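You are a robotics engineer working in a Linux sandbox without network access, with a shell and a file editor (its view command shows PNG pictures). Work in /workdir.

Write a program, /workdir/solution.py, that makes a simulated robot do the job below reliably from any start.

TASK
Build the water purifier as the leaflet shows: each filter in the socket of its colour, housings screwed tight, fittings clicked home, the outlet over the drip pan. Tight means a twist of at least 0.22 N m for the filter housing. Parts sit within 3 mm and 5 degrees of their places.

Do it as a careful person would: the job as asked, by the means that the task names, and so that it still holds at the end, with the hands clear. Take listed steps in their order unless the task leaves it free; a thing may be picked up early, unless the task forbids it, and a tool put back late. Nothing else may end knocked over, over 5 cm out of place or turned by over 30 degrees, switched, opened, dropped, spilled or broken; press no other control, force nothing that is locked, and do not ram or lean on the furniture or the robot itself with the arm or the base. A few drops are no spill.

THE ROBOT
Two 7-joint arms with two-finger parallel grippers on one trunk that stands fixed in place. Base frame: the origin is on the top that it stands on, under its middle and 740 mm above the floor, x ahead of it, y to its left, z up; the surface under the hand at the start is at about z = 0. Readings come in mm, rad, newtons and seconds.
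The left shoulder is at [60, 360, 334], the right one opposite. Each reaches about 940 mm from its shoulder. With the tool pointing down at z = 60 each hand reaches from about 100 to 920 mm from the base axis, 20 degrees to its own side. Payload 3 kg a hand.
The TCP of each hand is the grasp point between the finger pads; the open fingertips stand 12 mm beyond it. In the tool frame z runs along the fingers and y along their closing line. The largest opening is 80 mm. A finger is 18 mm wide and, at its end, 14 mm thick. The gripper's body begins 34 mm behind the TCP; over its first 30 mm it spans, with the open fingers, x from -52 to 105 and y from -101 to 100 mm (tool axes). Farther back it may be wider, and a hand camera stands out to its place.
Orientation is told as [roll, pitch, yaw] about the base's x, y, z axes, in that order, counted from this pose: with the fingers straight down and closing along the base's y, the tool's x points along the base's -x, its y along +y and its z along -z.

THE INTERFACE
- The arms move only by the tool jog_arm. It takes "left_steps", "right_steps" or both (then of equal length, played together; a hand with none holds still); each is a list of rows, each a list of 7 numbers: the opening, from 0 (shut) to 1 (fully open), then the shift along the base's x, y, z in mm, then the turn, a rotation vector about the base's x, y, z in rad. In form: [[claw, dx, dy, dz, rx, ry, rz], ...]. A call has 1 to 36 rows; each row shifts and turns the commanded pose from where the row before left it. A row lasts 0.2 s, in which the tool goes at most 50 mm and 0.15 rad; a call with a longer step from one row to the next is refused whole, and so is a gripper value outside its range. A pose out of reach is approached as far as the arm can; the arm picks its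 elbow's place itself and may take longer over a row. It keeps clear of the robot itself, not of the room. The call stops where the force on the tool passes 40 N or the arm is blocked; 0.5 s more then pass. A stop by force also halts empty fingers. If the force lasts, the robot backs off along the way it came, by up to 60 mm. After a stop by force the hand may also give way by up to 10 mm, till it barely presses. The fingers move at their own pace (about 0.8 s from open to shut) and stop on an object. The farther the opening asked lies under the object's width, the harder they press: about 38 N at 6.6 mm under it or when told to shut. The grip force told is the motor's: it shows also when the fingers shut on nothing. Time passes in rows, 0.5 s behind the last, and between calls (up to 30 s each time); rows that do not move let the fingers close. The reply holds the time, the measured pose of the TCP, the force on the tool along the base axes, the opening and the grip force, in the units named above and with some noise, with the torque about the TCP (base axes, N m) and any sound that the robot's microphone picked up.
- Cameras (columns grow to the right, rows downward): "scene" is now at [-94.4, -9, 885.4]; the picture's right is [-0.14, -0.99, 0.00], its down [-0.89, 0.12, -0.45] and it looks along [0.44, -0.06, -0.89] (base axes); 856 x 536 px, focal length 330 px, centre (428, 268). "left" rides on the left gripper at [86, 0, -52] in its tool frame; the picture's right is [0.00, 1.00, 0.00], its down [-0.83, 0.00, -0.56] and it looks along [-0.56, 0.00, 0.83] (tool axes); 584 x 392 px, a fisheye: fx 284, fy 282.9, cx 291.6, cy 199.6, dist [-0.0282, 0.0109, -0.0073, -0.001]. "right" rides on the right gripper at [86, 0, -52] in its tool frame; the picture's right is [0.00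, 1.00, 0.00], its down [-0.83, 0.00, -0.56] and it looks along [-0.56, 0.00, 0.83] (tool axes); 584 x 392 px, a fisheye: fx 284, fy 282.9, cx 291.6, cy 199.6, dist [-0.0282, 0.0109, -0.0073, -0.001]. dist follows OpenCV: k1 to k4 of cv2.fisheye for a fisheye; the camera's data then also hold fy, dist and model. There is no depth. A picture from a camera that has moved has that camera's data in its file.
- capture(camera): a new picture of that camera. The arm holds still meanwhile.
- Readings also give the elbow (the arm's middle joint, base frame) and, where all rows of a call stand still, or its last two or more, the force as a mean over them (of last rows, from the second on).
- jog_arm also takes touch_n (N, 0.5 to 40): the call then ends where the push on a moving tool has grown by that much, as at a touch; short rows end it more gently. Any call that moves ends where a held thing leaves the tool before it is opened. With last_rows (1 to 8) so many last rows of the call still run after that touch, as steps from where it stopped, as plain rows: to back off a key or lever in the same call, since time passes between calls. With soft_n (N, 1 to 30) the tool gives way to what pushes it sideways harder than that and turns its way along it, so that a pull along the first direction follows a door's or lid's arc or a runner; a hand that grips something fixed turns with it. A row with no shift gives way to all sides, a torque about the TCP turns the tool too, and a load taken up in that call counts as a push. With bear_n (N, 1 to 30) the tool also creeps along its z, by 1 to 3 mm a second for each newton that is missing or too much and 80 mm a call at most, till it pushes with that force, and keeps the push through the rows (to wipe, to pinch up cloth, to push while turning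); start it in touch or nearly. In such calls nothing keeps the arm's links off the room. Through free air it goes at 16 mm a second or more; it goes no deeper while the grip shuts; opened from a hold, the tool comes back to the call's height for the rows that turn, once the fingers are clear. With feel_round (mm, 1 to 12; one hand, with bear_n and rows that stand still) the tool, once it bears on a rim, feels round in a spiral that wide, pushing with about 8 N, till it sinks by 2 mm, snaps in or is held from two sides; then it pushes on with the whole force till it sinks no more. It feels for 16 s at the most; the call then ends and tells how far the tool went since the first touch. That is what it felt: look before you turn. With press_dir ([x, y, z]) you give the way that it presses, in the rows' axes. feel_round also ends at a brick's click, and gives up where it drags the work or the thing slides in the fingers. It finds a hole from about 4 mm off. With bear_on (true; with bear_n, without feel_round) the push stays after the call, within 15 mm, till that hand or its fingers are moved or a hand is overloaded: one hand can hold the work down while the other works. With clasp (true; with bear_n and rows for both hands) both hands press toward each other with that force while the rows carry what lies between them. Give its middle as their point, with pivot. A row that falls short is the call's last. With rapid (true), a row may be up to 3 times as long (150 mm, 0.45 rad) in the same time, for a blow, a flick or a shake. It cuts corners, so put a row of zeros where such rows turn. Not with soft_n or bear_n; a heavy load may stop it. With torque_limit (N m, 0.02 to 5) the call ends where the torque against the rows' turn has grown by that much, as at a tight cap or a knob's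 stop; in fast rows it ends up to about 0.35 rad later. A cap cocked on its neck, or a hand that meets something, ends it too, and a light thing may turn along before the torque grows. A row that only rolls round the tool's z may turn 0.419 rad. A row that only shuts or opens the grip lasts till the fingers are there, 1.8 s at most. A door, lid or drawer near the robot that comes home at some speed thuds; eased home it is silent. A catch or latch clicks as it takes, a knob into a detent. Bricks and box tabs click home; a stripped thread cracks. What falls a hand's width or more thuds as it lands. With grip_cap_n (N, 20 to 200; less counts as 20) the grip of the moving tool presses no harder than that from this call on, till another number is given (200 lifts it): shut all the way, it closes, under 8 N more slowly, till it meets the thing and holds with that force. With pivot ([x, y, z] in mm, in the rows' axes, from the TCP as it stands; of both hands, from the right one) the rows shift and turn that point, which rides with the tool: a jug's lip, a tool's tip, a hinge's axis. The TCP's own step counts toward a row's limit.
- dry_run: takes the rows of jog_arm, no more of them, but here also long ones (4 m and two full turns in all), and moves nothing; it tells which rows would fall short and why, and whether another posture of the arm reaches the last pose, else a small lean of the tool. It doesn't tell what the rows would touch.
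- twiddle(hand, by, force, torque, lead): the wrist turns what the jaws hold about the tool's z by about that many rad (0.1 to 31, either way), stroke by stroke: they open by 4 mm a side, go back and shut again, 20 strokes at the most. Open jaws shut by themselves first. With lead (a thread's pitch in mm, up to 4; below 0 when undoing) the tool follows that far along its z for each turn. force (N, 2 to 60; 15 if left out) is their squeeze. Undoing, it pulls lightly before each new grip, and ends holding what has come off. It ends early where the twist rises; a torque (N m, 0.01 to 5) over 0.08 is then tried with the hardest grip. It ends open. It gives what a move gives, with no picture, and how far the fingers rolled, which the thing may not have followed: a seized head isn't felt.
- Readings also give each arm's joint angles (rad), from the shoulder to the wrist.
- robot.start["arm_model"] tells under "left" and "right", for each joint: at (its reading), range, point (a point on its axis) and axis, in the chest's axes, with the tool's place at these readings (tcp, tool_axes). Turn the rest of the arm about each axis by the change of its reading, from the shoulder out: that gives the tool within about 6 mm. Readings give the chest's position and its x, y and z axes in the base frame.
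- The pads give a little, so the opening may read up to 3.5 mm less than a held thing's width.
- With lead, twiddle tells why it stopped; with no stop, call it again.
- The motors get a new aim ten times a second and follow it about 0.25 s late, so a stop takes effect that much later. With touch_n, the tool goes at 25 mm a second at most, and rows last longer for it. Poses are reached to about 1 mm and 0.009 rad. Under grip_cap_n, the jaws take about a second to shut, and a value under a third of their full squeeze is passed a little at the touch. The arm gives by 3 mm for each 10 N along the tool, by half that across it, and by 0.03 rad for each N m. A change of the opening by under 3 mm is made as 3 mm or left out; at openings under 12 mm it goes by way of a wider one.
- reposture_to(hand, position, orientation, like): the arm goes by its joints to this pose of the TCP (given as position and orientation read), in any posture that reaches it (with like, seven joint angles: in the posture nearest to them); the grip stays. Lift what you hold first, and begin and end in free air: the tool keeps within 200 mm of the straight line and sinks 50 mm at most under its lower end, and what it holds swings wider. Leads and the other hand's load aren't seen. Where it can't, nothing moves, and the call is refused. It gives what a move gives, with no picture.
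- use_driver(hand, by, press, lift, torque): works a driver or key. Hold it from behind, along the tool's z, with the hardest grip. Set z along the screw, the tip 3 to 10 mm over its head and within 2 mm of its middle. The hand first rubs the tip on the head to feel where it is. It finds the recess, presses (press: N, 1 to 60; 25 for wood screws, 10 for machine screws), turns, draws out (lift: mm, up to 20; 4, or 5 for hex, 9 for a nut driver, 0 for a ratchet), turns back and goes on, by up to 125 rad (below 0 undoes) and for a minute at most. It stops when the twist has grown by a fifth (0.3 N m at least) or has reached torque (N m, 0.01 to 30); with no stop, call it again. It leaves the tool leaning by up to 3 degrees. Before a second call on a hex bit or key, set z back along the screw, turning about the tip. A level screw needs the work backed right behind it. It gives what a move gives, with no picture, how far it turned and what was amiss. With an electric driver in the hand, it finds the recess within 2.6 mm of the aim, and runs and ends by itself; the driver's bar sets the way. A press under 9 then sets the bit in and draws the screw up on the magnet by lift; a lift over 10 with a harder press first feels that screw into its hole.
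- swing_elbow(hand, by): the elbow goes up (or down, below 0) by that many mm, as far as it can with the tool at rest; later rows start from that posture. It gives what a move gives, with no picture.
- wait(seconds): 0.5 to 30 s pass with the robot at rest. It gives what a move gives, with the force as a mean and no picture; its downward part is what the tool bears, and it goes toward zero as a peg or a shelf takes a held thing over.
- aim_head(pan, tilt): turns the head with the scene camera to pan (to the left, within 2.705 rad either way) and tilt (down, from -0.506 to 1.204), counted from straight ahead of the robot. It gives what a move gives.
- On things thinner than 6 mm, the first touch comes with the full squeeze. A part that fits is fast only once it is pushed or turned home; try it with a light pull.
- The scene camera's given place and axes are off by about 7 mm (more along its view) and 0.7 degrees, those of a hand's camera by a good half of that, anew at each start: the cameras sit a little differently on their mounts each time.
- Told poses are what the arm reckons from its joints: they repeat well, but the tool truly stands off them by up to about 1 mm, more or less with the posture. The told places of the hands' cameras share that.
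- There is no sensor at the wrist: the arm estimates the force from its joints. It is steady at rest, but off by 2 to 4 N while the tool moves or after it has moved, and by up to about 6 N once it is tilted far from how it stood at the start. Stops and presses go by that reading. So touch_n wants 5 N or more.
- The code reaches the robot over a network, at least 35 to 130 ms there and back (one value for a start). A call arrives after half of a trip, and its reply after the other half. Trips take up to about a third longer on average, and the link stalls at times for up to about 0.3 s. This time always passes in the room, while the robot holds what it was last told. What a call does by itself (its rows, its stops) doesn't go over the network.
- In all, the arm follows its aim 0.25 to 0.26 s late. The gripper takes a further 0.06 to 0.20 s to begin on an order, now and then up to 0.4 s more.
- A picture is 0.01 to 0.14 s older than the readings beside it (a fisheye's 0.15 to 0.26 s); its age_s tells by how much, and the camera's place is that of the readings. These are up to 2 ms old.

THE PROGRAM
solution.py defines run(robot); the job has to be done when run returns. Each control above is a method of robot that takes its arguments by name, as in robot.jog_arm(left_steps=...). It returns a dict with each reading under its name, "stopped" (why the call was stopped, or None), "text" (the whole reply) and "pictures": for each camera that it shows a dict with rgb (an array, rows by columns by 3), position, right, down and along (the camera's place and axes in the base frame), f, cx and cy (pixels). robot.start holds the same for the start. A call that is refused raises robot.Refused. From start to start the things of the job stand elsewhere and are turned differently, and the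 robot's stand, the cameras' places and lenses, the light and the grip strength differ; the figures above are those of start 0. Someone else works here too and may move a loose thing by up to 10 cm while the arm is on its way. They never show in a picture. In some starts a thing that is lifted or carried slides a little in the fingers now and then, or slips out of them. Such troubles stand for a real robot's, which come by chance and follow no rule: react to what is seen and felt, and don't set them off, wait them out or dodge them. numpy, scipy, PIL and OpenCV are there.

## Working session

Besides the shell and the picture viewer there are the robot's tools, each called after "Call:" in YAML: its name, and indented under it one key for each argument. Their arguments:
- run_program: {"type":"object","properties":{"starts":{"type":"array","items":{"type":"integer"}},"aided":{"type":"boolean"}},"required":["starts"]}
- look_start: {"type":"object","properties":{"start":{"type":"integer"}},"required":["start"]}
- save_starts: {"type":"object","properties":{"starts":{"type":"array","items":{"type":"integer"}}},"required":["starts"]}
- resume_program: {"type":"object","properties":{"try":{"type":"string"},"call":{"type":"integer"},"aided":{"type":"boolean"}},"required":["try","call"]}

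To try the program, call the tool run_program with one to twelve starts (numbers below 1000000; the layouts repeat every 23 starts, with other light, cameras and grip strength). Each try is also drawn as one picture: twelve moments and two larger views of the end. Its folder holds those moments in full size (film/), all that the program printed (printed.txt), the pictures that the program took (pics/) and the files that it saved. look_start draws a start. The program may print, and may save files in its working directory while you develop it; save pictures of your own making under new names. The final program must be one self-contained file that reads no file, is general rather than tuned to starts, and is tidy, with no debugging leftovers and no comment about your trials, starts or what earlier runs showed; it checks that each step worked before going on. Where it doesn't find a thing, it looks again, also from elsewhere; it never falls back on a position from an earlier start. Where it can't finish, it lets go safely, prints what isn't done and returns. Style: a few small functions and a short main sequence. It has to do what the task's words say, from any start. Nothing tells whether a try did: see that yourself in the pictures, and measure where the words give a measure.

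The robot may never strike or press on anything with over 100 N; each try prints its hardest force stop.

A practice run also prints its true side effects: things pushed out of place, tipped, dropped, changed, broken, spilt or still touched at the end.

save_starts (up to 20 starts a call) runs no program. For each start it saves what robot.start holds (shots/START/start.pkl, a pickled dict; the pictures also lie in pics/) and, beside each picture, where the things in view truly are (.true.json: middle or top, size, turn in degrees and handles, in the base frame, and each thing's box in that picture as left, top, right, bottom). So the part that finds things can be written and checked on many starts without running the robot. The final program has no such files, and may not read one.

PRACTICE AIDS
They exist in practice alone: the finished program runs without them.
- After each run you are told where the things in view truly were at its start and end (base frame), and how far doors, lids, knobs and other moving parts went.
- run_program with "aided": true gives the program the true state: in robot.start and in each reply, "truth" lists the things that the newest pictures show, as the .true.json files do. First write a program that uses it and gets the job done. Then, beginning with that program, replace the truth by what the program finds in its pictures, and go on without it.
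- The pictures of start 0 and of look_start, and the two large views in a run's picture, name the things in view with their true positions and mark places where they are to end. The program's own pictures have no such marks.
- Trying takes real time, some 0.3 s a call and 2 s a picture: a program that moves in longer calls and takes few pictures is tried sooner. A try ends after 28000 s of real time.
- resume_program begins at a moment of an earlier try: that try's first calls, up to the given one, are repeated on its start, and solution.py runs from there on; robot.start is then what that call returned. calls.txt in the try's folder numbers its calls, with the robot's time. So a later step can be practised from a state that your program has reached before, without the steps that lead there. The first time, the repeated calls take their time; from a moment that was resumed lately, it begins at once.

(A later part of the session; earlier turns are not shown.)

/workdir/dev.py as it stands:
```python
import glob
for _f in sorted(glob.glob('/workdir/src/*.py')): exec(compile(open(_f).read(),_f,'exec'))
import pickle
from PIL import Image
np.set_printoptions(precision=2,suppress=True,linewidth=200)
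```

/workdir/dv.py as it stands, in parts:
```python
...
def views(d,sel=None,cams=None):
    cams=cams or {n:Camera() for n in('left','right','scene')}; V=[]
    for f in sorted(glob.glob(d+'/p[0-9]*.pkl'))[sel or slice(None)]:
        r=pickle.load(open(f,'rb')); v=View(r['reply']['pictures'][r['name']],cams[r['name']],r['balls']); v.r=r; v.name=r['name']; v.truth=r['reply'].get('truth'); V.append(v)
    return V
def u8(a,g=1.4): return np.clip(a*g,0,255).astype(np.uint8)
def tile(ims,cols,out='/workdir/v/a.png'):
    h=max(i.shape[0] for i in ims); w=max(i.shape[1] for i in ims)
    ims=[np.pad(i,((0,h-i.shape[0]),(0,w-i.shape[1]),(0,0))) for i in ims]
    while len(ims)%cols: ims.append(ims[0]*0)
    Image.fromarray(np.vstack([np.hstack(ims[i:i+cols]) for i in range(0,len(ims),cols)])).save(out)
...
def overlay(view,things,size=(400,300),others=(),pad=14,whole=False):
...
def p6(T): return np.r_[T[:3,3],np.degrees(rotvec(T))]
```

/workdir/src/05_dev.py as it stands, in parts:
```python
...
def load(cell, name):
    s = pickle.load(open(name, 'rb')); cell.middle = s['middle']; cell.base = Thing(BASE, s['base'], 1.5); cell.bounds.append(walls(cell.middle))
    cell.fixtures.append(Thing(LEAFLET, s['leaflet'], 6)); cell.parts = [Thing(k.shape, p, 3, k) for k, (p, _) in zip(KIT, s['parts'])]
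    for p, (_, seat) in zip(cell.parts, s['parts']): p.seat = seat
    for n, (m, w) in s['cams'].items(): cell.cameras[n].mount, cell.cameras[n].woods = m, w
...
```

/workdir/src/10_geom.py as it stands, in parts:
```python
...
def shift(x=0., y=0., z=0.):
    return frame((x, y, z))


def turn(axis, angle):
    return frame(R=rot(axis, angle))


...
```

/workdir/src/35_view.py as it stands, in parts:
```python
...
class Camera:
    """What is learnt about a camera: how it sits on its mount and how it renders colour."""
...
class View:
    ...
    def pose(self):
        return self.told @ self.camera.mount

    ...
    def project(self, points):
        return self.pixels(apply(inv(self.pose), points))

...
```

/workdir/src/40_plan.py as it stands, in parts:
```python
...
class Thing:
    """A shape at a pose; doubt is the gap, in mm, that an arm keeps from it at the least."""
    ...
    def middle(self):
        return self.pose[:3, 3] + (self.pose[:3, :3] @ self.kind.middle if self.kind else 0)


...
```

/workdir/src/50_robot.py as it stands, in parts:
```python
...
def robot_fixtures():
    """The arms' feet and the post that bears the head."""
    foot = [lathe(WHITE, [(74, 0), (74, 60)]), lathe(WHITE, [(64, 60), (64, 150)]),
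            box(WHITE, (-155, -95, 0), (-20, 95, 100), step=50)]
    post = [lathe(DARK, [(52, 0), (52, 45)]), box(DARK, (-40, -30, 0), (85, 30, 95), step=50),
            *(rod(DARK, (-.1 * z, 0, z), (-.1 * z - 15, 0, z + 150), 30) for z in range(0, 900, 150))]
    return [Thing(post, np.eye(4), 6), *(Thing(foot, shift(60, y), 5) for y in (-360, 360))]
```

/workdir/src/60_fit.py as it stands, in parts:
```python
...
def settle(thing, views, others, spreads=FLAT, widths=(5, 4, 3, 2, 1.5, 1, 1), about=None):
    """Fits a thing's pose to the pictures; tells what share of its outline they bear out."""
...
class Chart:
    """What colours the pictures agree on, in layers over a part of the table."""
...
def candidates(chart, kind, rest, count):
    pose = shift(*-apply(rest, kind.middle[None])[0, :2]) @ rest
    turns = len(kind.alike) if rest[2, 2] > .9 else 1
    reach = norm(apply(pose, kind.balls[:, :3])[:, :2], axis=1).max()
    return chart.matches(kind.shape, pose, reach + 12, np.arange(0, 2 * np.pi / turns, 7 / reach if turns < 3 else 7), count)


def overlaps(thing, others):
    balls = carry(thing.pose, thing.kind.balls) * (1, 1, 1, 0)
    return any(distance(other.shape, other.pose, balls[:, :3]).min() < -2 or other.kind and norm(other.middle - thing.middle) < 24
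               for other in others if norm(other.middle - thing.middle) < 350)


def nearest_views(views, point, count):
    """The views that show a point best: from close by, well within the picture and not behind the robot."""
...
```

Call:
run_program:
  starts: [9,10,11,12,13,14,15]

```text
start 9: the program ran to its end; ended at 91 s after 79 calls; force stops 0; side effects: none; picture: runs/018_start9/film.png
truly, at the start (base frame, mm): purifier base middle [367.0, 37.0, 31.0], turned -91.0 degrees; gasket middle [332.0, 353.0, 4.0], turned -17.0 degrees; sediment filter middle [309.0, -331.0, 48.0], turned 4.0 degrees; gasket middle [102.0, 37.0, 4.0], turned -144.0 degrees; carbon filter middle [84.0, 124.0, 48.0], turned -146.0 degrees; membrane filter middle [206.0, 359.0, 48.0], turned 13.0 degrees; gasket middle [434.0, -274.0, 4.0], turned 74.0 degrees; mineral filter middle [376.0, -370.0, 48.0], turned 113.0 degrees; drip pan middle [633.0, -247.0, 9.0], turned 106.0 degrees; drip grid middle [512.0, 0.0, 10.0], turned 87.0 degrees; filter housing middle [589.0, 330.0, 29.0], turned 153.0 degrees; filter housing middle [523.0, -399.0, 29.0], turned 66.0 degrees; filter housing middle [472.0, 297.0, 29.0], turned -59.0 degrees; filter housing middle [184.0, -194.0, 29.0], turned 179.0 degrees; pressure gauge middle [188.0, -451.0, 13.0], turned -156.0 degrees; flow knob middle [563.0, 470.0, 10.0], turned -13.0 degrees
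truly, at the end (base frame, mm): purifier base middle [367.0, 37.0, 31.0], turned -91.0 degrees; gasket middle [332.0, 353.0, 4.0], turned -17.0 degrees; sediment filter middle [309.0, -331.0, 48.0], turned 4.0 degrees; gasket middle [102.0, 37.0, 4.0], turned -144.0 degrees; carbon filter middle [84.0, 124.0, 48.0], turned -146.0 degrees; membrane filter middle [206.0, 359.0, 48.0], turned 13.0 degrees; gasket middle [434.0, -274.0, 4.0], turned 74.0 degrees; mineral filter middle [376.0, -370.0, 48.0], turned 113.0 degrees; drip pan middle [633.0, -247.0, 9.0], turned 106.0 degrees; drip grid middle [512.0, 0.0, 10.0], turned 87.0 degrees; filter housing middle [589.0, 330.0, 29.0], turned 153.0 degrees; filter housing middle [523.0, -399.0, 29.0], turned 66.0 degrees; filter housing middle [472.0, 297.0, 29.0], turned -59.0 degrees; filter housing middle [184.0, -194.0, 29.0], turned 179.0 degrees; pressure gauge middle [188.0, -451.0, 13.0], turned -156.0 degrees; flow knob middle [563.0, 470.0, 10.0], turned -13.0 degrees
lost ['gasket'] weakest 0.64 381

start 10: the program ran to its end; ended at 80 s after 72 calls; force stops 0; side effects: none; picture: runs/018_start10/film.png
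truly, at the start (base frame, mm): purifier base middle [341.0, 58.0, 31.0], turned -89.0 degrees; gasket middle [318.0, 333.0, 4.0], turned -179.0 degrees; sediment filter middle [267.0, -401.0, 48.0], turned 14.0 degrees; gasket middle [145.0, 14.0, 4.0], turned 141.0 degrees; carbon filter middle [330.0, 478.0, 48.0], turned -169.0 degrees; gasket middle [408.0, 303.0, 4.0], turned 108.0 degrees; membrane filter middle [192.0, 369.0, 48.0], turned -176.0 degrees; gasket middle [512.0, -124.0, 4.0], turned -177.0 degrees; mineral filter middle [509.0, -59.0, 48.0], turned -93.0 degrees; drip pan middle [431.0, -227.0, 9.0], turned 62.0 degrees; drip grid middle [501.0, 157.0, 10.0], turned -129.0 degrees; filter housing middle [279.0, 569.0, 29.0], turned 169.0 degrees; filter housing middle [56.0, -137.0, 29.0], turned -9.0 degrees; filter housing middle [404.0, 449.0, 51.0], turned -86.0 degrees; filter housing middle [493.0, -376.0, 29.0], turned 165.0 degrees; pressure gauge middle [598.0, -228.0, 13.0], turned 97.0 degrees
truly, at the end (base frame, mm): purifier base middle [341.0, 58.0, 31.0], turned -89.0 degrees; gasket middle [318.0, 333.0, 4.0], turned -179.0 degrees; sediment filter middle [267.0, -401.0, 48.0], turned 14.0 degrees; gasket middle [145.0, 14.0, 4.0], turned 141.0 degrees; carbon filter middle [330.0, 478.0, 48.0], turned -169.0 degrees; gasket middle [408.0, 303.0, 4.0], turned 108.0 degrees; membrane filter middle [192.0, 369.0, 48.0], turned -176.0 degrees; gasket middle [512.0, -124.0, 4.0], turned -177.0 degrees; mineral filter middle [509.0, -59.0, 48.0], turned -93.0 degrees; drip pan middle [431.0, -227.0, 9.0], turned 62.0 degrees; drip grid middle [501.0, 157.0, 10.0], turned -129.0 degrees; filter housing middle [279.0, 569.0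, 29.0], turned 169.0 degrees; filter housing middle [56.0, -137.0, 29.0], turned -9.0 degrees; filter housing middle [404.0, 449.0, 51.0], turned -86.0 degrees; filter housing middle [493.0, -376.0, 29.0], turned 165.0 degrees; pressure gauge middle [598.0, -228.0, 13.0], turned 97.0 degrees
lost ['housing'] weakest 0.59 375

start 11: the program ran to its end; ended at 80 s after 69 calls; force stops 0; side effects: none; picture: runs/018_start11/film.png
truly, at the start (base frame, mm): purifier base middle [335.0, 150.0, 31.0], turned -90.0 degrees; gasket middle [153.0, 244.0, 4.0], turned 131.0 degrees; sediment filter middle [498.0, -34.0, 48.0], turned 88.0 degrees; gasket middle [174.0, -84.0, 4.0], turned -17.0 degrees; carbon filter middle [522.0, 299.0, 48.0], turned -50.0 degrees; gasket middle [362.0, 589.0, 4.0], turned -40.0 degrees; membrane filter middle [416.0, 472.0, 48.0], turned 49.0 degrees; gasket middle [121.0, -176.0, 4.0], turned 122.0 degrees; mineral filter middle [210.0, -283.0, 48.0], turned -100.0 degrees; drip pan middle [527.0, -113.0, 9.0], turned 1.0 degrees; drip grid middle [583.0, 461.0, 10.0], turned 134.0 degrees; filter housing middle [263.0, 451.0, 29.0], turned 14.0 degrees; filter housing middle [418.0, -102.0, 29.0], turned 85.0 degrees; filter housing middle [239.0, 545.0, 29.0], turned -1.0 degrees; filter housing middle [473.0, -232.0, 29.0], turned 117.0 degrees; pressure gauge middle [336.0, -174.0, 13.0], turned 34.0 degrees
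truly, at the end (base frame, mm): purifier base middle [335.0, 150.0, 31.0], turned -90.0 degrees; gasket middle [153.0, 244.0, 4.0], turned 131.0 degrees; sediment filter middle [498.0, -34.0, 48.0], turned 88.0 degrees; gasket middle [174.0, -84.0, 4.0], turned -17.0 degrees; carbon filter middle [522.0, 299.0, 48.0], turned -50.0 degrees; gasket middle [362.0, 589.0, 4.0], turned -40.0 degrees; membrane filter middle [416.0, 472.0, 48.0], turned 49.0 degrees; gasket middle [121.0, -176.0, 4.0], turned 122.0 degrees; mineral filter middle [210.0, -283.0, 48.0], turned -100.0 degrees; drip pan middle [527.0, -113.0, 9.0], turned 1.0 degrees; drip grid middle [583.0, 461.0, 10.0], turned 134.0 degrees; filter housing middle [263.0, 451.0, 29.0], turned 14.0 degrees; filter housing middle [418.0, -102.0, 29.0], turned 85.0 degrees; filter housing middle [239.0, 545.0, 29.0], turned -1.0 degrees; filter housing middle [473.0, -232.0, 29.0], turned 117.0 degrees; pressure gauge middle [336.0, -174.0, 13.0], turned 34.0 degrees
lost [] weakest 0.72 382

start 12: the program ran to its end; ended at 86 s after 69 calls; force stops 0; side effects: none; picture: runs/018_start12/film.png
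truly, at the start (base frame, mm): purifier base middle [344.0, 238.0, 31.0], turned -88.0 degrees; gasket middle [133.0, 490.0, 4.0], turned -137.0 degrees; sediment filter middle [72.0, 144.0, 48.0], turned 93.0 degrees; gasket middle [423.0, -34.0, 4.0], turned -26.0 degrees; carbon filter middle [539.0, 514.0, 48.0], turned 151.0 degrees; gasket middle [539.0, 691.0, 4.0], turned -50.0 degrees; membrane filter middle [512.0, 305.0, 48.0], turned 56.0 degrees; gasket middle [415.0, -256.0, 4.0], turned -34.0 degrees; mineral filter middle [282.0, -238.0, 48.0], turned 51.0 degrees; drip pan middle [515.0, 161.0, 9.0], turned 41.0 degrees; drip grid middle [511.0, 388.0, 10.0], turned 151.0 degrees; filter housing middle [442.0, 560.0, 29.0], turned 47.0 degrees; filter housing middle [165.0, -141.0, 29.0], turned -21.0 degrees; filter housing middle [305.0, 513.0, 29.0], turned 96.0 degrees; filter housing middle [532.0, -135.0, 29.0], turned -16.0 degrees; pressure gauge middle [406.0, -135.0, 13.0], turned -177.0 degrees
truly, at the end (base frame, mm): purifier base middle [344.0, 238.0, 31.0], turned -88.0 degrees; gasket middle [133.0, 490.0, 4.0], turned -137.0 degrees; sediment filter middle [72.0, 144.0, 48.0], turned 93.0 degrees; gasket middle [423.0, -34.0, 4.0], turned -26.0 degrees; carbon filter middle [539.0, 514.0, 48.0], turned 151.0 degrees; gasket middle [539.0, 691.0, 4.0], turned -50.0 degrees; membrane filter middle [512.0, 305.0, 48.0], turned 56.0 degrees; gasket middle [415.0, -256.0, 4.0], turned -34.0 degrees; mineral filter middle [282.0, -238.0, 48.0], turned 51.0 degrees; drip pan middle [515.0, 161.0, 9.0], turned 41.0 degrees; drip grid middle [511.0, 388.0, 10.0], turned 151.0 degrees; filter housing middle [442.0, 560.0, 29.0],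 turned 47.0 degrees; filter housing middle [165.0, -141.0, 29.0], turned -21.0 degrees; filter housing middle [305.0, 513.0, 29.0], turned 96.0 degrees; filter housing middle [532.0, -135.0, 29.0], turned -16.0 degrees; pressure gauge middle [406.0, -135.0, 13.0], turned -177.0 degrees
lost [] weakest 0.68 377

start 13: the program ran to its end; ended at 82 s after 69 calls; force stops 0; side effects: none; picture: runs/018_start13/film.png
truly, at the start (base frame, mm): purifier base middle [335.0, 250.0, 31.0], turned -90.0 degrees; gasket middle [180.0, 411.0, 4.0], turned -144.0 degrees; sediment filter middle [129.0, 218.0, 48.0], turned -171.0 degrees; gasket middle [506.0, 223.0, 4.0], turned 158.0 degrees; carbon filter middle [182.0, 285.0, 48.0], turned 15.0 degrees; gasket middle [307.0, 612.0, 4.0], turned -157.0 degrees; membrane filter middle [108.0, 500.0, 48.0], turned -27.0 degrees; gasket middle [239.0, -40.0, 4.0], turned -155.0 degrees; mineral filter middle [272.0, -167.0, 48.0], turned -168.0 degrees; drip pan middle [502.0, 100.0, 9.0], turned 63.0 degrees; drip grid middle [597.0, 546.0, 10.0], turned 30.0 degrees; filter housing middle [500.0, 459.0, 29.0], turned 107.0 degrees; filter housing middle [494.0, -140.0, 29.0], turned -102.0 degrees; filter housing middle [376.0, 519.0, 51.0], turned -122.0 degrees; filter housing middle [427.0, 0.0, 29.0], turned 177.0 degrees; pressure gauge middle [98.0, 71.0, 13.0], turned 20.0 degrees
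truly, at the end (base frame, mm): purifier base middle [335.0, 250.0, 31.0], turned -90.0 degrees; gasket middle [180.0, 411.0, 4.0], turned -144.0 degrees; sediment filter middle [129.0, 218.0, 48.0], turned -171.0 degrees; gasket middle [506.0, 223.0, 4.0], turned 158.0 degrees; carbon filter middle [182.0, 285.0, 48.0], turned 15.0 degrees; gasket middle [307.0, 612.0, 4.0], turned -157.0 degrees; membrane filter middle [108.0, 500.0, 48.0], turned -27.0 degrees; gasket middle [239.0, -40.0, 4.0], turned -155.0 degrees; mineral filter middle [272.0, -167.0, 48.0], turned -168.0 degrees; drip pan middle [502.0, 100.0, 9.0], turned 63.0 degrees; drip grid middle [597.0, 546.0, 10.0], turned 30.0 degrees; filter housing middle [500.0, 459.0, 29.0], turned 107.0 degrees; filter housing middle [494.0, -140.0, 29.0], turned -102.0 degrees; filter housing middle [376.0, 519.0, 51.0], turned -122.0 degrees; filter housing middle [427.0, 0.0, 29.0], turned 177.0 degrees; pressure gauge middle [98.0, 71.0, 13.0], turned 20.0 degrees
lost [] weakest 0.53 366

start 14: the program ran to its end; ended at 88 s after 81 calls; force stops 0; side effects: none; picture: runs/018_start14/film.png
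truly, at the start (base frame, mm): purifier base middle [331.0, 58.0, 31.0], turned -89.0 degrees; gasket middle [416.0, 387.0, 4.0], turned 176.0 degrees; sediment filter middle [153.0, 73.0, 48.0], turned 56.0 degrees; gasket middle [127.0, -47.0, 4.0], turned 101.0 degrees; carbon filter middle [268.0, 297.0, 48.0], turned -1.0 degrees; gasket middle [97.0, 166.0, 4.0], turned 148.0 degrees; membrane filter middle [324.0, 345.0, 48.0], turned 101.0 degrees; gasket middle [288.0, -459.0, 4.0], turned 120.0 degrees; mineral filter middle [168.0, -271.0, 48.0], turned -175.0 degrees; drip pan middle [614.0, -238.0, 9.0], turned 157.0 degrees; drip grid middle [515.0, 158.0, 10.0], turned -122.0 degrees; filter housing middle [584.0, 352.0, 29.0], turned 115.0 degrees; filter housing middle [429.0, -328.0, 29.0], turned -106.0 degrees; filter housing middle [288.0, 606.0, 29.0], turned 176.0 degrees; filter housing middle [437.0, -203.0, 29.0], turned -164.0 degrees; pressure gauge middle [495.0, -79.0, 13.0], turned 172.0 degrees
truly, at the end (base frame, mm): purifier base middle [331.0, 58.0, 31.0], turned -89.0 degrees; gasket middle [416.0, 387.0, 4.0], turned 176.0 degrees; sediment filter middle [153.0, 73.0, 48.0], turned 56.0 degrees; gasket middle [127.0, -47.0, 4.0], turned 101.0 degrees; carbon filter middle [268.0, 297.0, 48.0], turned -1.0 degrees; gasket middle [97.0, 166.0, 4.0], turned 148.0 degrees; membrane filter middle [324.0, 345.0, 48.0], turned 101.0 degrees; gasket middle [288.0, -459.0, 4.0], turned 120.0 degrees; mineral filter middle [168.0, -271.0, 48.0], turned -175.0 degrees; drip pan middle [614.0, -238.0, 9.0], turned 157.0 degrees; drip grid middle [515.0, 158.0, 10.0], turned -122.0 degrees; filter housing middle [584.0, 352.0, 29.0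], turned 115.0 degrees; filter housing middle [429.0, -328.0, 29.0], turned -106.0 degrees; filter housing middle [288.0, 606.0, 29.0], turned 176.0 degrees; filter housing middle [437.0, -203.0, 29.0], turned -164.0 degrees; pressure gauge middle [495.0, -79.0, 13.0], turned 172.0 degrees
lost [] weakest 0.73 376

start 15: the program ran to its end; ended at 83 s after 68 calls; force stops 0; side effects: none; picture: runs/018_start15/film.png
truly, at the start (base frame, mm): purifier base middle [325.0, 243.0, 31.0], turned -87.0 degrees; gasket middle [177.0, 691.0, 4.0], turned 37.0 degrees; sediment filter middle [391.0, -295.0, 48.0], turned 165.0 degrees; gasket middle [285.0, -183.0, 4.0], turned -24.0 degrees; carbon filter middle [504.0, 565.0, 48.0], turned -69.0 degrees; gasket middle [293.0, 568.0, 4.0], turned -94.0 degrees; membrane filter middle [389.0, 623.0, 48.0], turned 13.0 degrees; gasket middle [107.0, -138.0, 4.0], turned -58.0 degrees; mineral filter middle [185.0, -19.0, 48.0], turned -147.0 degrees; drip pan middle [461.0, -73.0, 9.0], turned -80.0 degrees; drip grid middle [493.0, 209.0, 10.0], turned 170.0 degrees; filter housing middle [383.0, 501.0, 29.0], turned 55.0 degrees; filter housing middle [616.0, -80.0, 29.0], turned -12.0 degrees; filter housing middle [618.0, 530.0, 29.0], turned 151.0 degrees; filter housing middle [285.0, -28.0, 29.0], turned -64.0 degrees; pressure gauge middle [385.0, -156.0, 13.0], turned -64.0 degrees
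truly, at the end (base frame, mm): purifier base middle [325.0, 243.0, 31.0], turned -87.0 degrees; sediment filter middle [391.0, -295.0, 48.0], turned 165.0 degrees; gasket middle [285.0, -183.0, 4.0], turned -24.0 degrees; carbon filter middle [504.0, 565.0, 48.0], turned -69.0 degrees; gasket middle [293.0, 568.0, 4.0], turned -94.0 degrees; membrane filter middle [389.0, 623.0, 48.0], turned 13.0 degrees; gasket middle [107.0, -138.0, 4.0], turned -58.0 degrees; mineral filter middle [185.0, -19.0, 48.0], turned -147.0 degrees; drip pan middle [461.0, -73.0, 9.0], turned -80.0 degrees; drip grid middle [493.0, 209.0, 10.0], turned 170.0 degrees; filter housing middle [383.0, 501.0, 29.0], turned 55.0 degrees; filter housing middle [618.0, 530.0, 29.0], turned 151.0 degrees; filter housing middle [285.0, -28.0, 29.0], turned -64.0 degrees; pressure gauge middle [385.0, -156.0, 13.0], turned -64.0 degrees; flow knob middle [505.0, 96.0, 10.0], turned 129.0 degrees; outlet pipe middle [483.0, 414.0, 13.0], turned -180.0 degrees
lost [] weakest 0.68 374
```

Call:
run_program:
  starts: [16,18,19,20,21,22]

```text
start 16: the program ran to its end; ended at 85 s after 73 calls; force stops 0; side effects: none; picture: runs/019_start16/film.png
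truly, at the start (base frame, mm): purifier base middle [335.0, -50.0, 31.0], turned -90.0 degrees; gasket middle [493.0, 130.0, 4.0], turned -135.0 degrees; sediment filter middle [167.0, 1.0, 48.0], turned 128.0 degrees; gasket middle [138.0, -226.0, 4.0], turned 123.0 degrees; carbon filter middle [309.0, 331.0, 48.0], turned -157.0 degrees; gasket middle [340.0, 506.0, 4.0], turned 23.0 degrees; membrane filter middle [107.0, 130.0, 48.0], turned -145.0 degrees; mineral filter middle [425.0, -286.0, 48.0], turned 85.0 degrees; drip pan middle [557.0, -386.0, 9.0], turned 27.0 degrees; drip grid middle [492.0, -83.0, 10.0], turned 110.0 degrees; filter housing middle [208.0, 417.0, 29.0], turned -57.0 degrees; filter housing middle [330.0, -323.0, 29.0], turned -164.0 degrees; filter housing middle [201.0, 239.0, 29.0], turned -167.0 degrees; filter housing middle [276.0, -593.0, 29.0], turned 97.0 degrees; pressure gauge middle [341.0, -462.0, 13.0], turned 164.0 degrees; flow knob middle [483.0, -264.0, 10.0], turned -71.0 degrees
truly, at the end (base frame, mm): purifier base middle [335.0, -50.0, 31.0], turned -90.0 degrees; gasket middle [493.0, 130.0, 4.0], turned -135.0 degrees; sediment filter middle [167.0, 1.0, 48.0], turned 128.0 degrees; gasket middle [138.0, -226.0, 4.0], turned 123.0 degrees; carbon filter middle [309.0, 331.0, 48.0], turned -157.0 degrees; gasket middle [340.0, 506.0, 4.0], turned 23.0 degrees; membrane filter middle [107.0, 130.0, 48.0], turned -145.0 degrees; mineral filter middle [425.0, -286.0, 48.0], turned 85.0 degrees; drip pan middle [557.0, -386.0, 9.0], turned 27.0 degrees; drip grid middle [492.0, -83.0, 10.0], turned 110.0 degrees; filter housing middle [208.0, 417.0, 29.0], turned -57.0 degrees; filter housing middle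 [330.0, -323.0, 29.0], turned -164.0 degrees; filter housing middle [201.0, 239.0, 29.0], turned -167.0 degrees; filter housing middle [276.0, -593.0, 29.0], turned 97.0 degrees; pressure gauge middle [341.0, -462.0, 13.0], turned 164.0 degrees; flow knob middle [483.0, -264.0, 10.0], turned -71.0 degrees
lost [] weakest 0.70 394

start 18: the program ran to its end; ended at 89 s after 74 calls; force stops 0; side effects: none; picture: runs/019_start18/film.png
truly, at the start (base frame, mm): purifier base middle [335.0, 50.0, 31.0], turned -90.0 degrees; gasket middle [199.0, 315.0, 4.0], turned 92.0 degrees; sediment filter middle [485.0, -56.0, 48.0], turned 92.0 degrees; gasket middle [293.0, -436.0, 4.0], turned 140.0 degrees; carbon filter middle [123.0, 146.0, 48.0], turned 125.0 degrees; gasket middle [462.0, 318.0, 4.0], turned 61.0 degrees; membrane filter middle [188.0, 97.0, 48.0], turned 12.0 degrees; gasket middle [502.0, -137.0, 4.0], turned 97.0 degrees; mineral filter middle [374.0, -414.0, 48.0], turned 47.0 degrees; drip pan middle [444.0, -250.0, 9.0], turned 1.0 degrees; drip grid middle [494.0, 181.0, 10.0], turned 45.0 degrees; filter housing middle [331.0, 354.0, 29.0], turned -176.0 degrees; filter housing middle [591.0, -246.0, 29.0], turned 120.0 degrees; filter housing middle [642.0, 340.0, 29.0], turned 163.0 degrees; filter housing middle [313.0, -228.0, 29.0], turned 40.0 degrees; pressure gauge middle [183.0, -252.0, 13.0], turned 109.0 degrees
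truly, at the end (base frame, mm): purifier base middle [335.0, 50.0, 31.0], turned -90.0 degrees; gasket middle [199.0, 315.0, 4.0], turned 92.0 degrees; sediment filter middle [485.0, -56.0, 48.0], turned 92.0 degrees; gasket middle [293.0, -436.0, 4.0], turned 140.0 degrees; carbon filter middle [123.0, 146.0, 48.0], turned 125.0 degrees; gasket middle [462.0, 318.0, 4.0], turned 61.0 degrees; membrane filter middle [188.0, 97.0, 48.0], turned 12.0 degrees; gasket middle [502.0, -137.0, 4.0], turned 97.0 degrees; mineral filter middle [374.0, -414.0, 48.0], turned 47.0 degrees; drip pan middle [444.0, -250.0, 9.0], turned 1.0 degrees; drip grid middle [494.0, 181.0, 10.0], turned 45.0 degrees; filter housing middle [331.0, 354.0, 29.0], turned -176.0 degrees; filter housing middle [591.0, -246.0, 29.0], turned 120.0 degrees; filter housing middle [642.0, 340.0, 29.0], turned 163.0 degrees; filter housing middle [313.0, -228.0, 29.0], turned 40.0 degrees; pressure gauge middle [183.0, -252.0, 13.0], turned 109.0 degrees
lost [] weakest 0.71 395

start 19: the program ran to its end; ended at 88 s after 72 calls; force stops 0; side effects: none; picture: runs/019_start19/film.png
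truly, at the start (base frame, mm): purifier base middle [335.0, 150.0, 31.0], turned -90.0 degrees; gasket middle [314.0, 619.0, 4.0], turned -15.0 degrees; sediment filter middle [484.0, -164.0, 48.0], turned 58.0 degrees; gasket middle [330.0, -330.0, 4.0], turned 102.0 degrees; carbon filter middle [376.0, 705.0, 48.0], turned -88.0 degrees; gasket middle [209.0, 398.0, 4.0], turned -134.0 degrees; membrane filter middle [494.0, 446.0, 48.0], turned 21.0 degrees; gasket middle [122.0, 45.0, 4.0], turned 38.0 degrees; mineral filter middle [551.0, -157.0, 48.0], turned 44.0 degrees; drip pan middle [491.0, 187.0, 9.0], turned 176.0 degrees; drip grid middle [417.0, 493.0, 10.0], turned 6.0 degrees; filter housing middle [634.0, 455.0, 29.0], turned 88.0 degrees; filter housing middle [499.0, 72.0, 29.0], turned -5.0 degrees; filter housing middle [114.0, 605.0, 29.0], turned -68.0 degrees; filter housing middle [61.0, -122.0, 29.0], turned 121.0 degrees; pressure gauge middle [381.0, -107.0, 13.0], turned -56.0 degrees
truly, at the end (base frame, mm): purifier base middle [335.0, 150.0, 31.0], turned -90.0 degrees; gasket middle [314.0, 619.0, 4.0], turned -15.0 degrees; sediment filter middle [484.0, -164.0, 48.0], turned 58.0 degrees; gasket middle [330.0, -330.0, 4.0], turned 102.0 degrees; carbon filter middle [376.0, 705.0, 48.0], turned -88.0 degrees; gasket middle [209.0, 398.0, 4.0], turned -134.0 degrees; membrane filter middle [494.0, 446.0, 48.0], turned 21.0 degrees; gasket middle [122.0, 45.0, 4.0], turned 38.0 degrees; mineral filter middle [551.0, -157.0, 48.0], turned 44.0 degrees; drip pan middle [491.0, 187.0, 9.0], turned 176.0 degrees; drip grid middle [417.0, 493.0, 10.0], turned 6.0 degrees; filter housing middle [634.0, 455.0, 29.0], turned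 88.0 degrees; filter housing middle [499.0, 72.0, 29.0], turned -5.0 degrees; filter housing middle [114.0, 605.0, 29.0], turned -68.0 degrees; filter housing middle [61.0, -122.0, 29.0], turned 121.0 degrees; pressure gauge middle [381.0, -107.0, 13.0], turned -56.0 degrees
lost ['housing'] weakest 0.82 378

start 20: the program ran to its end; ended at 95 s after 81 calls; force stops 0; side effects: none; picture: runs/019_start20/film.png
truly, at the start (base frame, mm): purifier base middle [345.0, 17.0, 31.0], turned -90.0 degrees; sediment filter middle [598.0, -260.0, 48.0], turned 86.0 degrees; gasket middle [150.0, -28.0, 4.0], turned -133.0 degrees; carbon filter middle [340.0, 282.0, 48.0], turned 91.0 degrees; gasket middle [120.0, 69.0, 4.0], turned 155.0 degrees; membrane filter middle [373.0, 525.0, 48.0], turned 139.0 degrees; gasket middle [373.0, -262.0, 4.0], turned 89.0 degrees; mineral filter middle [129.0, -212.0, 48.0], turned -89.0 degrees; drip pan middle [256.0, -232.0, 9.0], turned 25.0 degrees; drip grid middle [513.0, 256.0, 10.0], turned 26.0 degrees; filter housing middle [252.0, 311.0, 29.0], turned 95.0 degrees; filter housing middle [327.0, -354.0, 29.0], turned -8.0 degrees; filter housing middle [401.0, 439.0, 29.0], turned -22.0 degrees; filter housing middle [218.0, -376.0, 29.0], turned 87.0 degrees; pressure gauge middle [432.0, -460.0, 13.0], turned 88.0 degrees; flow knob middle [492.0, 164.0, 10.0], turned -9.0 degrees
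truly, at the end (base frame, mm): purifier base middle [345.0, 17.0, 31.0], turned -90.0 degrees; sediment filter middle [598.0, -260.0, 48.0], turned 86.0 degrees; gasket middle [150.0, -28.0, 4.0], turned -133.0 degrees; carbon filter middle [340.0, 282.0, 48.0], turned 91.0 degrees; gasket middle [120.0, 69.0, 4.0], turned 155.0 degrees; membrane filter middle [373.0, 525.0, 48.0], turned 139.0 degrees; gasket middle [373.0, -262.0, 4.0], turned 89.0 degrees; mineral filter middle [129.0, -212.0, 48.0], turned -89.0 degrees; drip pan middle [256.0, -232.0, 9.0], turned 25.0 degrees; drip grid middle [513.0, 256.0, 10.0], turned 26.0 degrees; filter housing middle [252.0, 311.0, 29.0], turned 95.0 degrees; filter housing middle [327.0, -354.0, 29.0], turned -8.0 degrees; filter housing middle [401.0, 439.0, 29.0], turned -22.0 degrees; filter housing middle [218.0, -376.0, 29.0], turned 87.0 degrees; pressure gauge middle [432.0, -460.0, 13.0], turned 88.0 degrees; flow knob middle [492.0, 164.0, 10.0], turned -9.0 degrees
lost [] weakest 0.76 409

start 21: the program ran to its end; ended at 84 s after 68 calls; force stops 0; side effects: none; picture: runs/019_start21/film.png
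truly, at the start (base frame, mm): purifier base middle [335.0, 250.0, 31.0], turned -90.0 degrees; gasket middle [388.0, 496.0, 4.0], turned 169.0 degrees; sediment filter middle [184.0, 310.0, 48.0], turned 109.0 degrees; gasket middle [339.0, -14.0, 4.0], turned 47.0 degrees; carbon filter middle [481.0, 494.0, 48.0], turned -18.0 degrees; membrane filter middle [482.0, 242.0, 48.0], turned 121.0 degrees; gasket middle [588.0, -135.0, 4.0], turned 155.0 degrees; mineral filter middle [497.0, 118.0, 48.0], turned 55.0 degrees; drip pan middle [155.0, 0.0, 9.0], turned 100.0 degrees; drip grid middle [340.0, 778.0, 10.0], turned -86.0 degrees; filter housing middle [245.0, 774.0, 29.0], turned -178.0 degrees; filter housing middle [176.0, -208.0, 29.0], turned 19.0 degrees; filter housing middle [415.0, 644.0, 29.0], turned 180.0 degrees; filter housing middle [623.0, -21.0, 29.0], turned -48.0 degrees; pressure gauge middle [367.0, -295.0, 13.0], turned -101.0 degrees; flow knob middle [598.0, 589.0, 10.0], turned -89.0 degrees
truly, at the end (base frame, mm): purifier base middle [335.0, 250.0, 31.0], turned -90.0 degrees; gasket middle [388.0, 496.0, 4.0], turned 169.0 degrees; sediment filter middle [184.0, 310.0, 48.0], turned 109.0 degrees; gasket middle [339.0, -14.0, 4.0], turned 47.0 degrees; carbon filter middle [481.0, 494.0, 48.0], turned -18.0 degrees; membrane filter middle [482.0, 242.0, 48.0], turned 121.0 degrees; mineral filter middle [497.0, 118.0, 48.0], turned 55.0 degrees; drip pan middle [155.0, 0.0, 9.0], turned 100.0 degrees; drip grid middle [340.0, 778.0, 10.0], turned -86.0 degrees; filter housing middle [245.0, 774.0, 29.0], turned -178.0 degrees; filter housing middle [176.0, -208.0, 29.0], turned 19.0 degrees; filter housing middle [415.0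, 644.0, 29.0], turned 180.0 degrees; filter housing middle [623.0, -21.0, 29.0], turned -48.0 degrees; pressure gauge middle [367.0, -295.0, 13.0], turned -101.0 degrees; flow knob middle [598.0, 589.0, 10.0], turned -89.0 degrees; outlet pipe middle [187.0, 582.0, 13.0], turned -128.0 degrees
lost [] weakest 0.67 375

start 22: the program ran to its end; ended at 82 s after 69 calls; force stops 0; side effects: none; picture: runs/019_start22/film.png
truly, at the start (base frame, mm): purifier base middle [336.0, 258.0, 31.0], turned -91.0 degrees; gasket middle [136.0, 457.0, 4.0], turned -81.0 degrees; sediment filter middle [204.0, -27.0, 48.0], turned -28.0 degrees; gasket middle [509.0, -150.0, 4.0], turned 168.0 degrees; carbon filter middle [157.0, 582.0, 48.0], turned -80.0 degrees; gasket middle [305.0, 514.0, 4.0], turned 58.0 degrees; membrane filter middle [427.0, 524.0, 48.0], turned 106.0 degrees; gasket middle [109.0, -96.0, 4.0], turned 126.0 degrees; mineral filter middle [131.0, 98.0, 48.0], turned -171.0 degrees; drip pan middle [492.0, 162.0, 9.0], turned -106.0 degrees; drip grid middle [518.0, 301.0, 10.0], turned -132.0 degrees; filter housing middle [202.0, 693.0, 29.0], turned -173.0 degrees; filter housing middle [448.0, -27.0, 29.0], turned 84.0 degrees; filter housing middle [512.0, 414.0, 29.0], turned -89.0 degrees; filter housing middle [283.0, -3.0, 29.0], turned 93.0 degrees; pressure gauge middle [346.0, -124.0, 13.0], turned -84.0 degrees
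truly, at the end (base frame, mm): purifier base middle [336.0, 258.0, 31.0], turned -91.0 degrees; gasket middle [136.0, 457.0, 4.0], turned -81.0 degrees; sediment filter middle [204.0, -27.0, 48.0], turned -28.0 degrees; gasket middle [509.0, -150.0, 4.0], turned 168.0 degrees; carbon filter middle [157.0, 582.0, 48.0], turned -80.0 degrees; gasket middle [305.0, 514.0, 4.0], turned 58.0 degrees; membrane filter middle [427.0, 524.0, 48.0], turned 106.0 degrees; gasket middle [109.0, -96.0, 4.0], turned 126.0 degrees; mineral filter middle [131.0, 98.0, 48.0], turned -171.0 degrees; drip pan middle [492.0, 162.0, 9.0], turned -106.0 degrees; drip grid middle [518.0, 301.0, 10.0], turned -132.0 degrees; filter housing middle [202.0, 693.0, 29.0], turned -173.0 degrees; filter housing middle [448.0, -27.0, 29.0], turned 84.0 degrees; filter housing middle [512.0, 414.0, 29.0], turned -89.0 degrees; filter housing middle [283.0, -3.0, 29.0], turned 93.0 degrees; pressure gauge middle [346.0, -124.0, 13.0], turned -84.0 degrees
lost ['gasket'] weakest 0.63 373
```

```bash
cd /workdir && cat >> dv.py <<'EOF'
import json
def rundir(s): return [d for r in('013','017','018','019') for d in glob.glob(f'/workdir/runs/{r}_start{s}')][0]
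def shot_truth(s):
    out=[]
    for f in glob.glob(f'/workdir/shots/{s}/pics/*.true.json'):
        d=json.load(open(f))
        for t in (d if isinstance(d,list) else d['things']):
            if not any(norm(np.subtract(t['centre'],o['centre']))<5 for o in out): out.append(t)
    return out
def loadrun(d):
    s=pickle.load(open(d+'/state.pkl','rb')); cams={n:Camera() for n in('left','right','scene')}
    for n,(m,w) in s['cams'].items(): cams[n].mount,cams[n].woods=m,w
    return views(d,slice(1,19),cams),s
EOF
cat > t15.py <<'EOF'
from dv import *
ims=[]
for st in range(23):
    d=rundir(st); s=pickle.load(open(d+'/state.pkl','rb')); T=shot_truth(st)
    P=[Thing(k.shape,p,3,k) for k,(p,_) in zip(KIT,s['parts']) if p is not None]; msg=[]; errs=[]
    for t in T:
        if 'base' in t['name']: msg.append('base %.1f'%norm(t['centre'][:2]-s['base'][:2,3])); continue
        p=min(P,key=lambda p:norm(p.middle-t['centre'])); e=norm((p.middle-t['centre'])[:2])
        if 'outlet' not in t['name']: errs.append(e if e<30 else 0)
        if e>4 and 'outlet' not in t['name'] or p.kind.name.split()[-1] not in t['name']: msg.append((t['name'],t['centre'],p.kind.name,round(e)))
        if e>30:
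            V,_=loadrun(d); c=np.array(t['centre'])
            for v in nearest_views(V,c,3):
                uv=v.project(c[None])[0].astype(int); r=int(90*284/norm(v.pose[:3,3]-c)); im=u8(v.rgb*(.6+.4*v.open[...,None]),1.3)[max(0,uv[1]-r):uv[1]+r,max(0,uv[0]-r):uv[0]+r]
                ims.append(cv2.resize(im,(200,200),interpolation=cv2.INTER_CUBIC))
    near=[(p.kind.name,int(min(norm(p.middle[:2]-(60,y)) for y in(-360,360)))) for p in P if min(norm(p.middle[:2]-(60,y)) for y in(-360,360))<150]
    print(st,'max %.1f'%max(errs),*msg,'near foot',near)
tile(ims,6)
EOF
python t15.py
```

```text
0 max 2.5 base 0.4 near foot [('gauge', 117)]
1 max 2.4 base 0.4 near foot [('gasket', 129)]
2 max 1.6 base 0.8 near foot []
3 max 2.0 base 0.8 near foot []
4 max 11.8 base 0.6 ('drip pan', [505.0, 39.0, 9.0], 'housing', 115) ('pressure gauge', [145.0, 59.0, 13.0], 'gauge', 12) near foot [('gasket', 147)]
5 max 2.6 base 0.4 near foot [('gasket', 121), ('membrane filter', 122)]
6 max 1.7 base 0.6 near foot [('jumper', 141)]
7 max 2.1 base 0.1 near foot []
8 max 2.3 base 1.3 near foot [('jumper', 135)]
9 max 2.3 base 0.8 ('gasket', [102.0, 37.0, 4.0], 'carbon filter', 89) near foot [('membrane filter', 144)]
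10 max 4.4 base 1.0 ('drip grid', [501.0, 157.0, 10.0], 'drip grid', 4) ('filter housing', [404.0, 449.0, 51.0], 'carbon filter', 80) near foot [('membrane filter', 131)]
11 max 3.0 base 0.5 near foot [('gasket', 148)]
12 max 1.4 base 0.3 near foot [('gasket', 148)]
13 max 1.5 base 0.6 near foot [('gasket', 130), ('carbon filter', 142), ('membrane filter', 148)]
14 max 2.7 base 0.4 near foot [('mineral filter', 138)]
15 max 3.3 base 0.9 near foot []
16 max 2.2 base 0.2 near foot []
17 max 2.0 base 0.4 near foot [('gasket', 149)]
18 max 2.3 base 0.7 near foot [('gasket', 145)]
19 max 1.9 base 0.1 ('filter housing', [499.0, 72.0, 29.0], 'drip pan', 115) near foot []
20 max 1.2 base 0.3 near foot [('gasket', 127)]
21 max 1.5 base 0.2 near foot [('sediment filter', 132)]
22 max 3.3 base 0.5 ('gasket', [136.0, 457.0, 4.0], 'carbon filter', 126) near foot []
```

View /workdir/v/a.png

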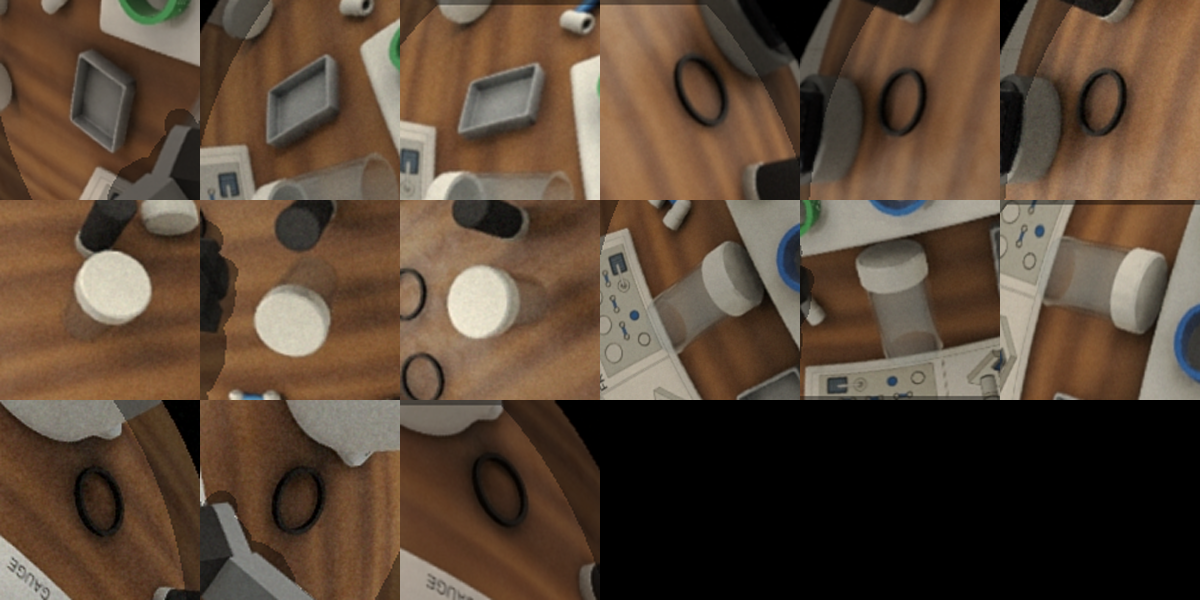

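```bash
cd /workdir && cat > t16.py <<'EOF'
from dv import *
ims=[]
for st,kind,P in ((9,GASKET,shift(102,37)),(22,GASKET,shift(136,457)),(10,HOUSING,shift(404,449)),(19,HOUSING,shift(499,72)@turn(2,np.radians(-95))@shift(0,50)@HOUSING.rests[0])):
    V,s=loadrun(rundir(st)); m=s['middle']
    known=robot_fixtures()+[Thing(BASE,s['base'],2),Thing(LEAFLET,s['leaflet'],6)]
    g=Thing(kind.shape,P,3,kind); c=g.middle
    ch=Chart(V,known,c[:2]-60,c[:2]+60)
    print(st,c,[(round(a,2),Thing(kind.shape,b,0,kind).middle) for r in kind.rests for a,b in candidates(ch,kind,r,2)])
    N=nearest_views(V,c,3); print('  ',settle(g,N,known,widths=(3,2,2,1.5,1,1)),g.middle,[overlaps(g,[k]) for k in known],p6(s['leaflet']))
    ims+=[overlay(v,[g]+known,(400,270),whole=True) for v in N]
tile(ims,3)
EOF
python t16.py
```

```text
9 [102.  37.   4.] [(np.float64(0.72), array([102.,  37.,   4.])), (np.float64(0.2), array([62., 61.,  4.]))]
   0.9164964684725551 [101.4   36.99   4.  ] [True, False, False, False, False] [569.73  50.12   0.02   0.    -0.   -90.04]
22 [136. 457.   4.] [(np.float64(0.79), array([136., 457.,   4.])), (np.float64(0.41), array([140., 429.,   4.]))]
   0.45658012722277935 [136.87 456.43   4.02] [False, False, False, False, False] [570.65 248.63   0.02   0.    -0.   -89.93]
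10 [404.  449.   50.5] [(np.float64(0.17), array([372.  , 441.  ,  27.86])), (np.float64(0.15), array([364.  , 469.  ,  27.86]))]
   0.6190545085422803 [404.16 448.72  50.58] [False, False, False, False, False] [568.08  65.39   0.     0.     0.   -87.41]
19 [498.52  72.04  27.86] [(np.float64(0.53), array([498.52,  68.04,  27.86])), (np.float64(0.44), array([498.52,  72.04,  27.86])), (np.float64(0.33), array([518.52,  68.04,  50.5 ])), (np.float64(0.25), array([498.52,  84.04,  50.5 ]))]
   0.39624793805743846 [498.96  70.64  27.89] [False, False, False, False, False] [575.12 137.77   0.04   0.    -0.   -89.23]
```

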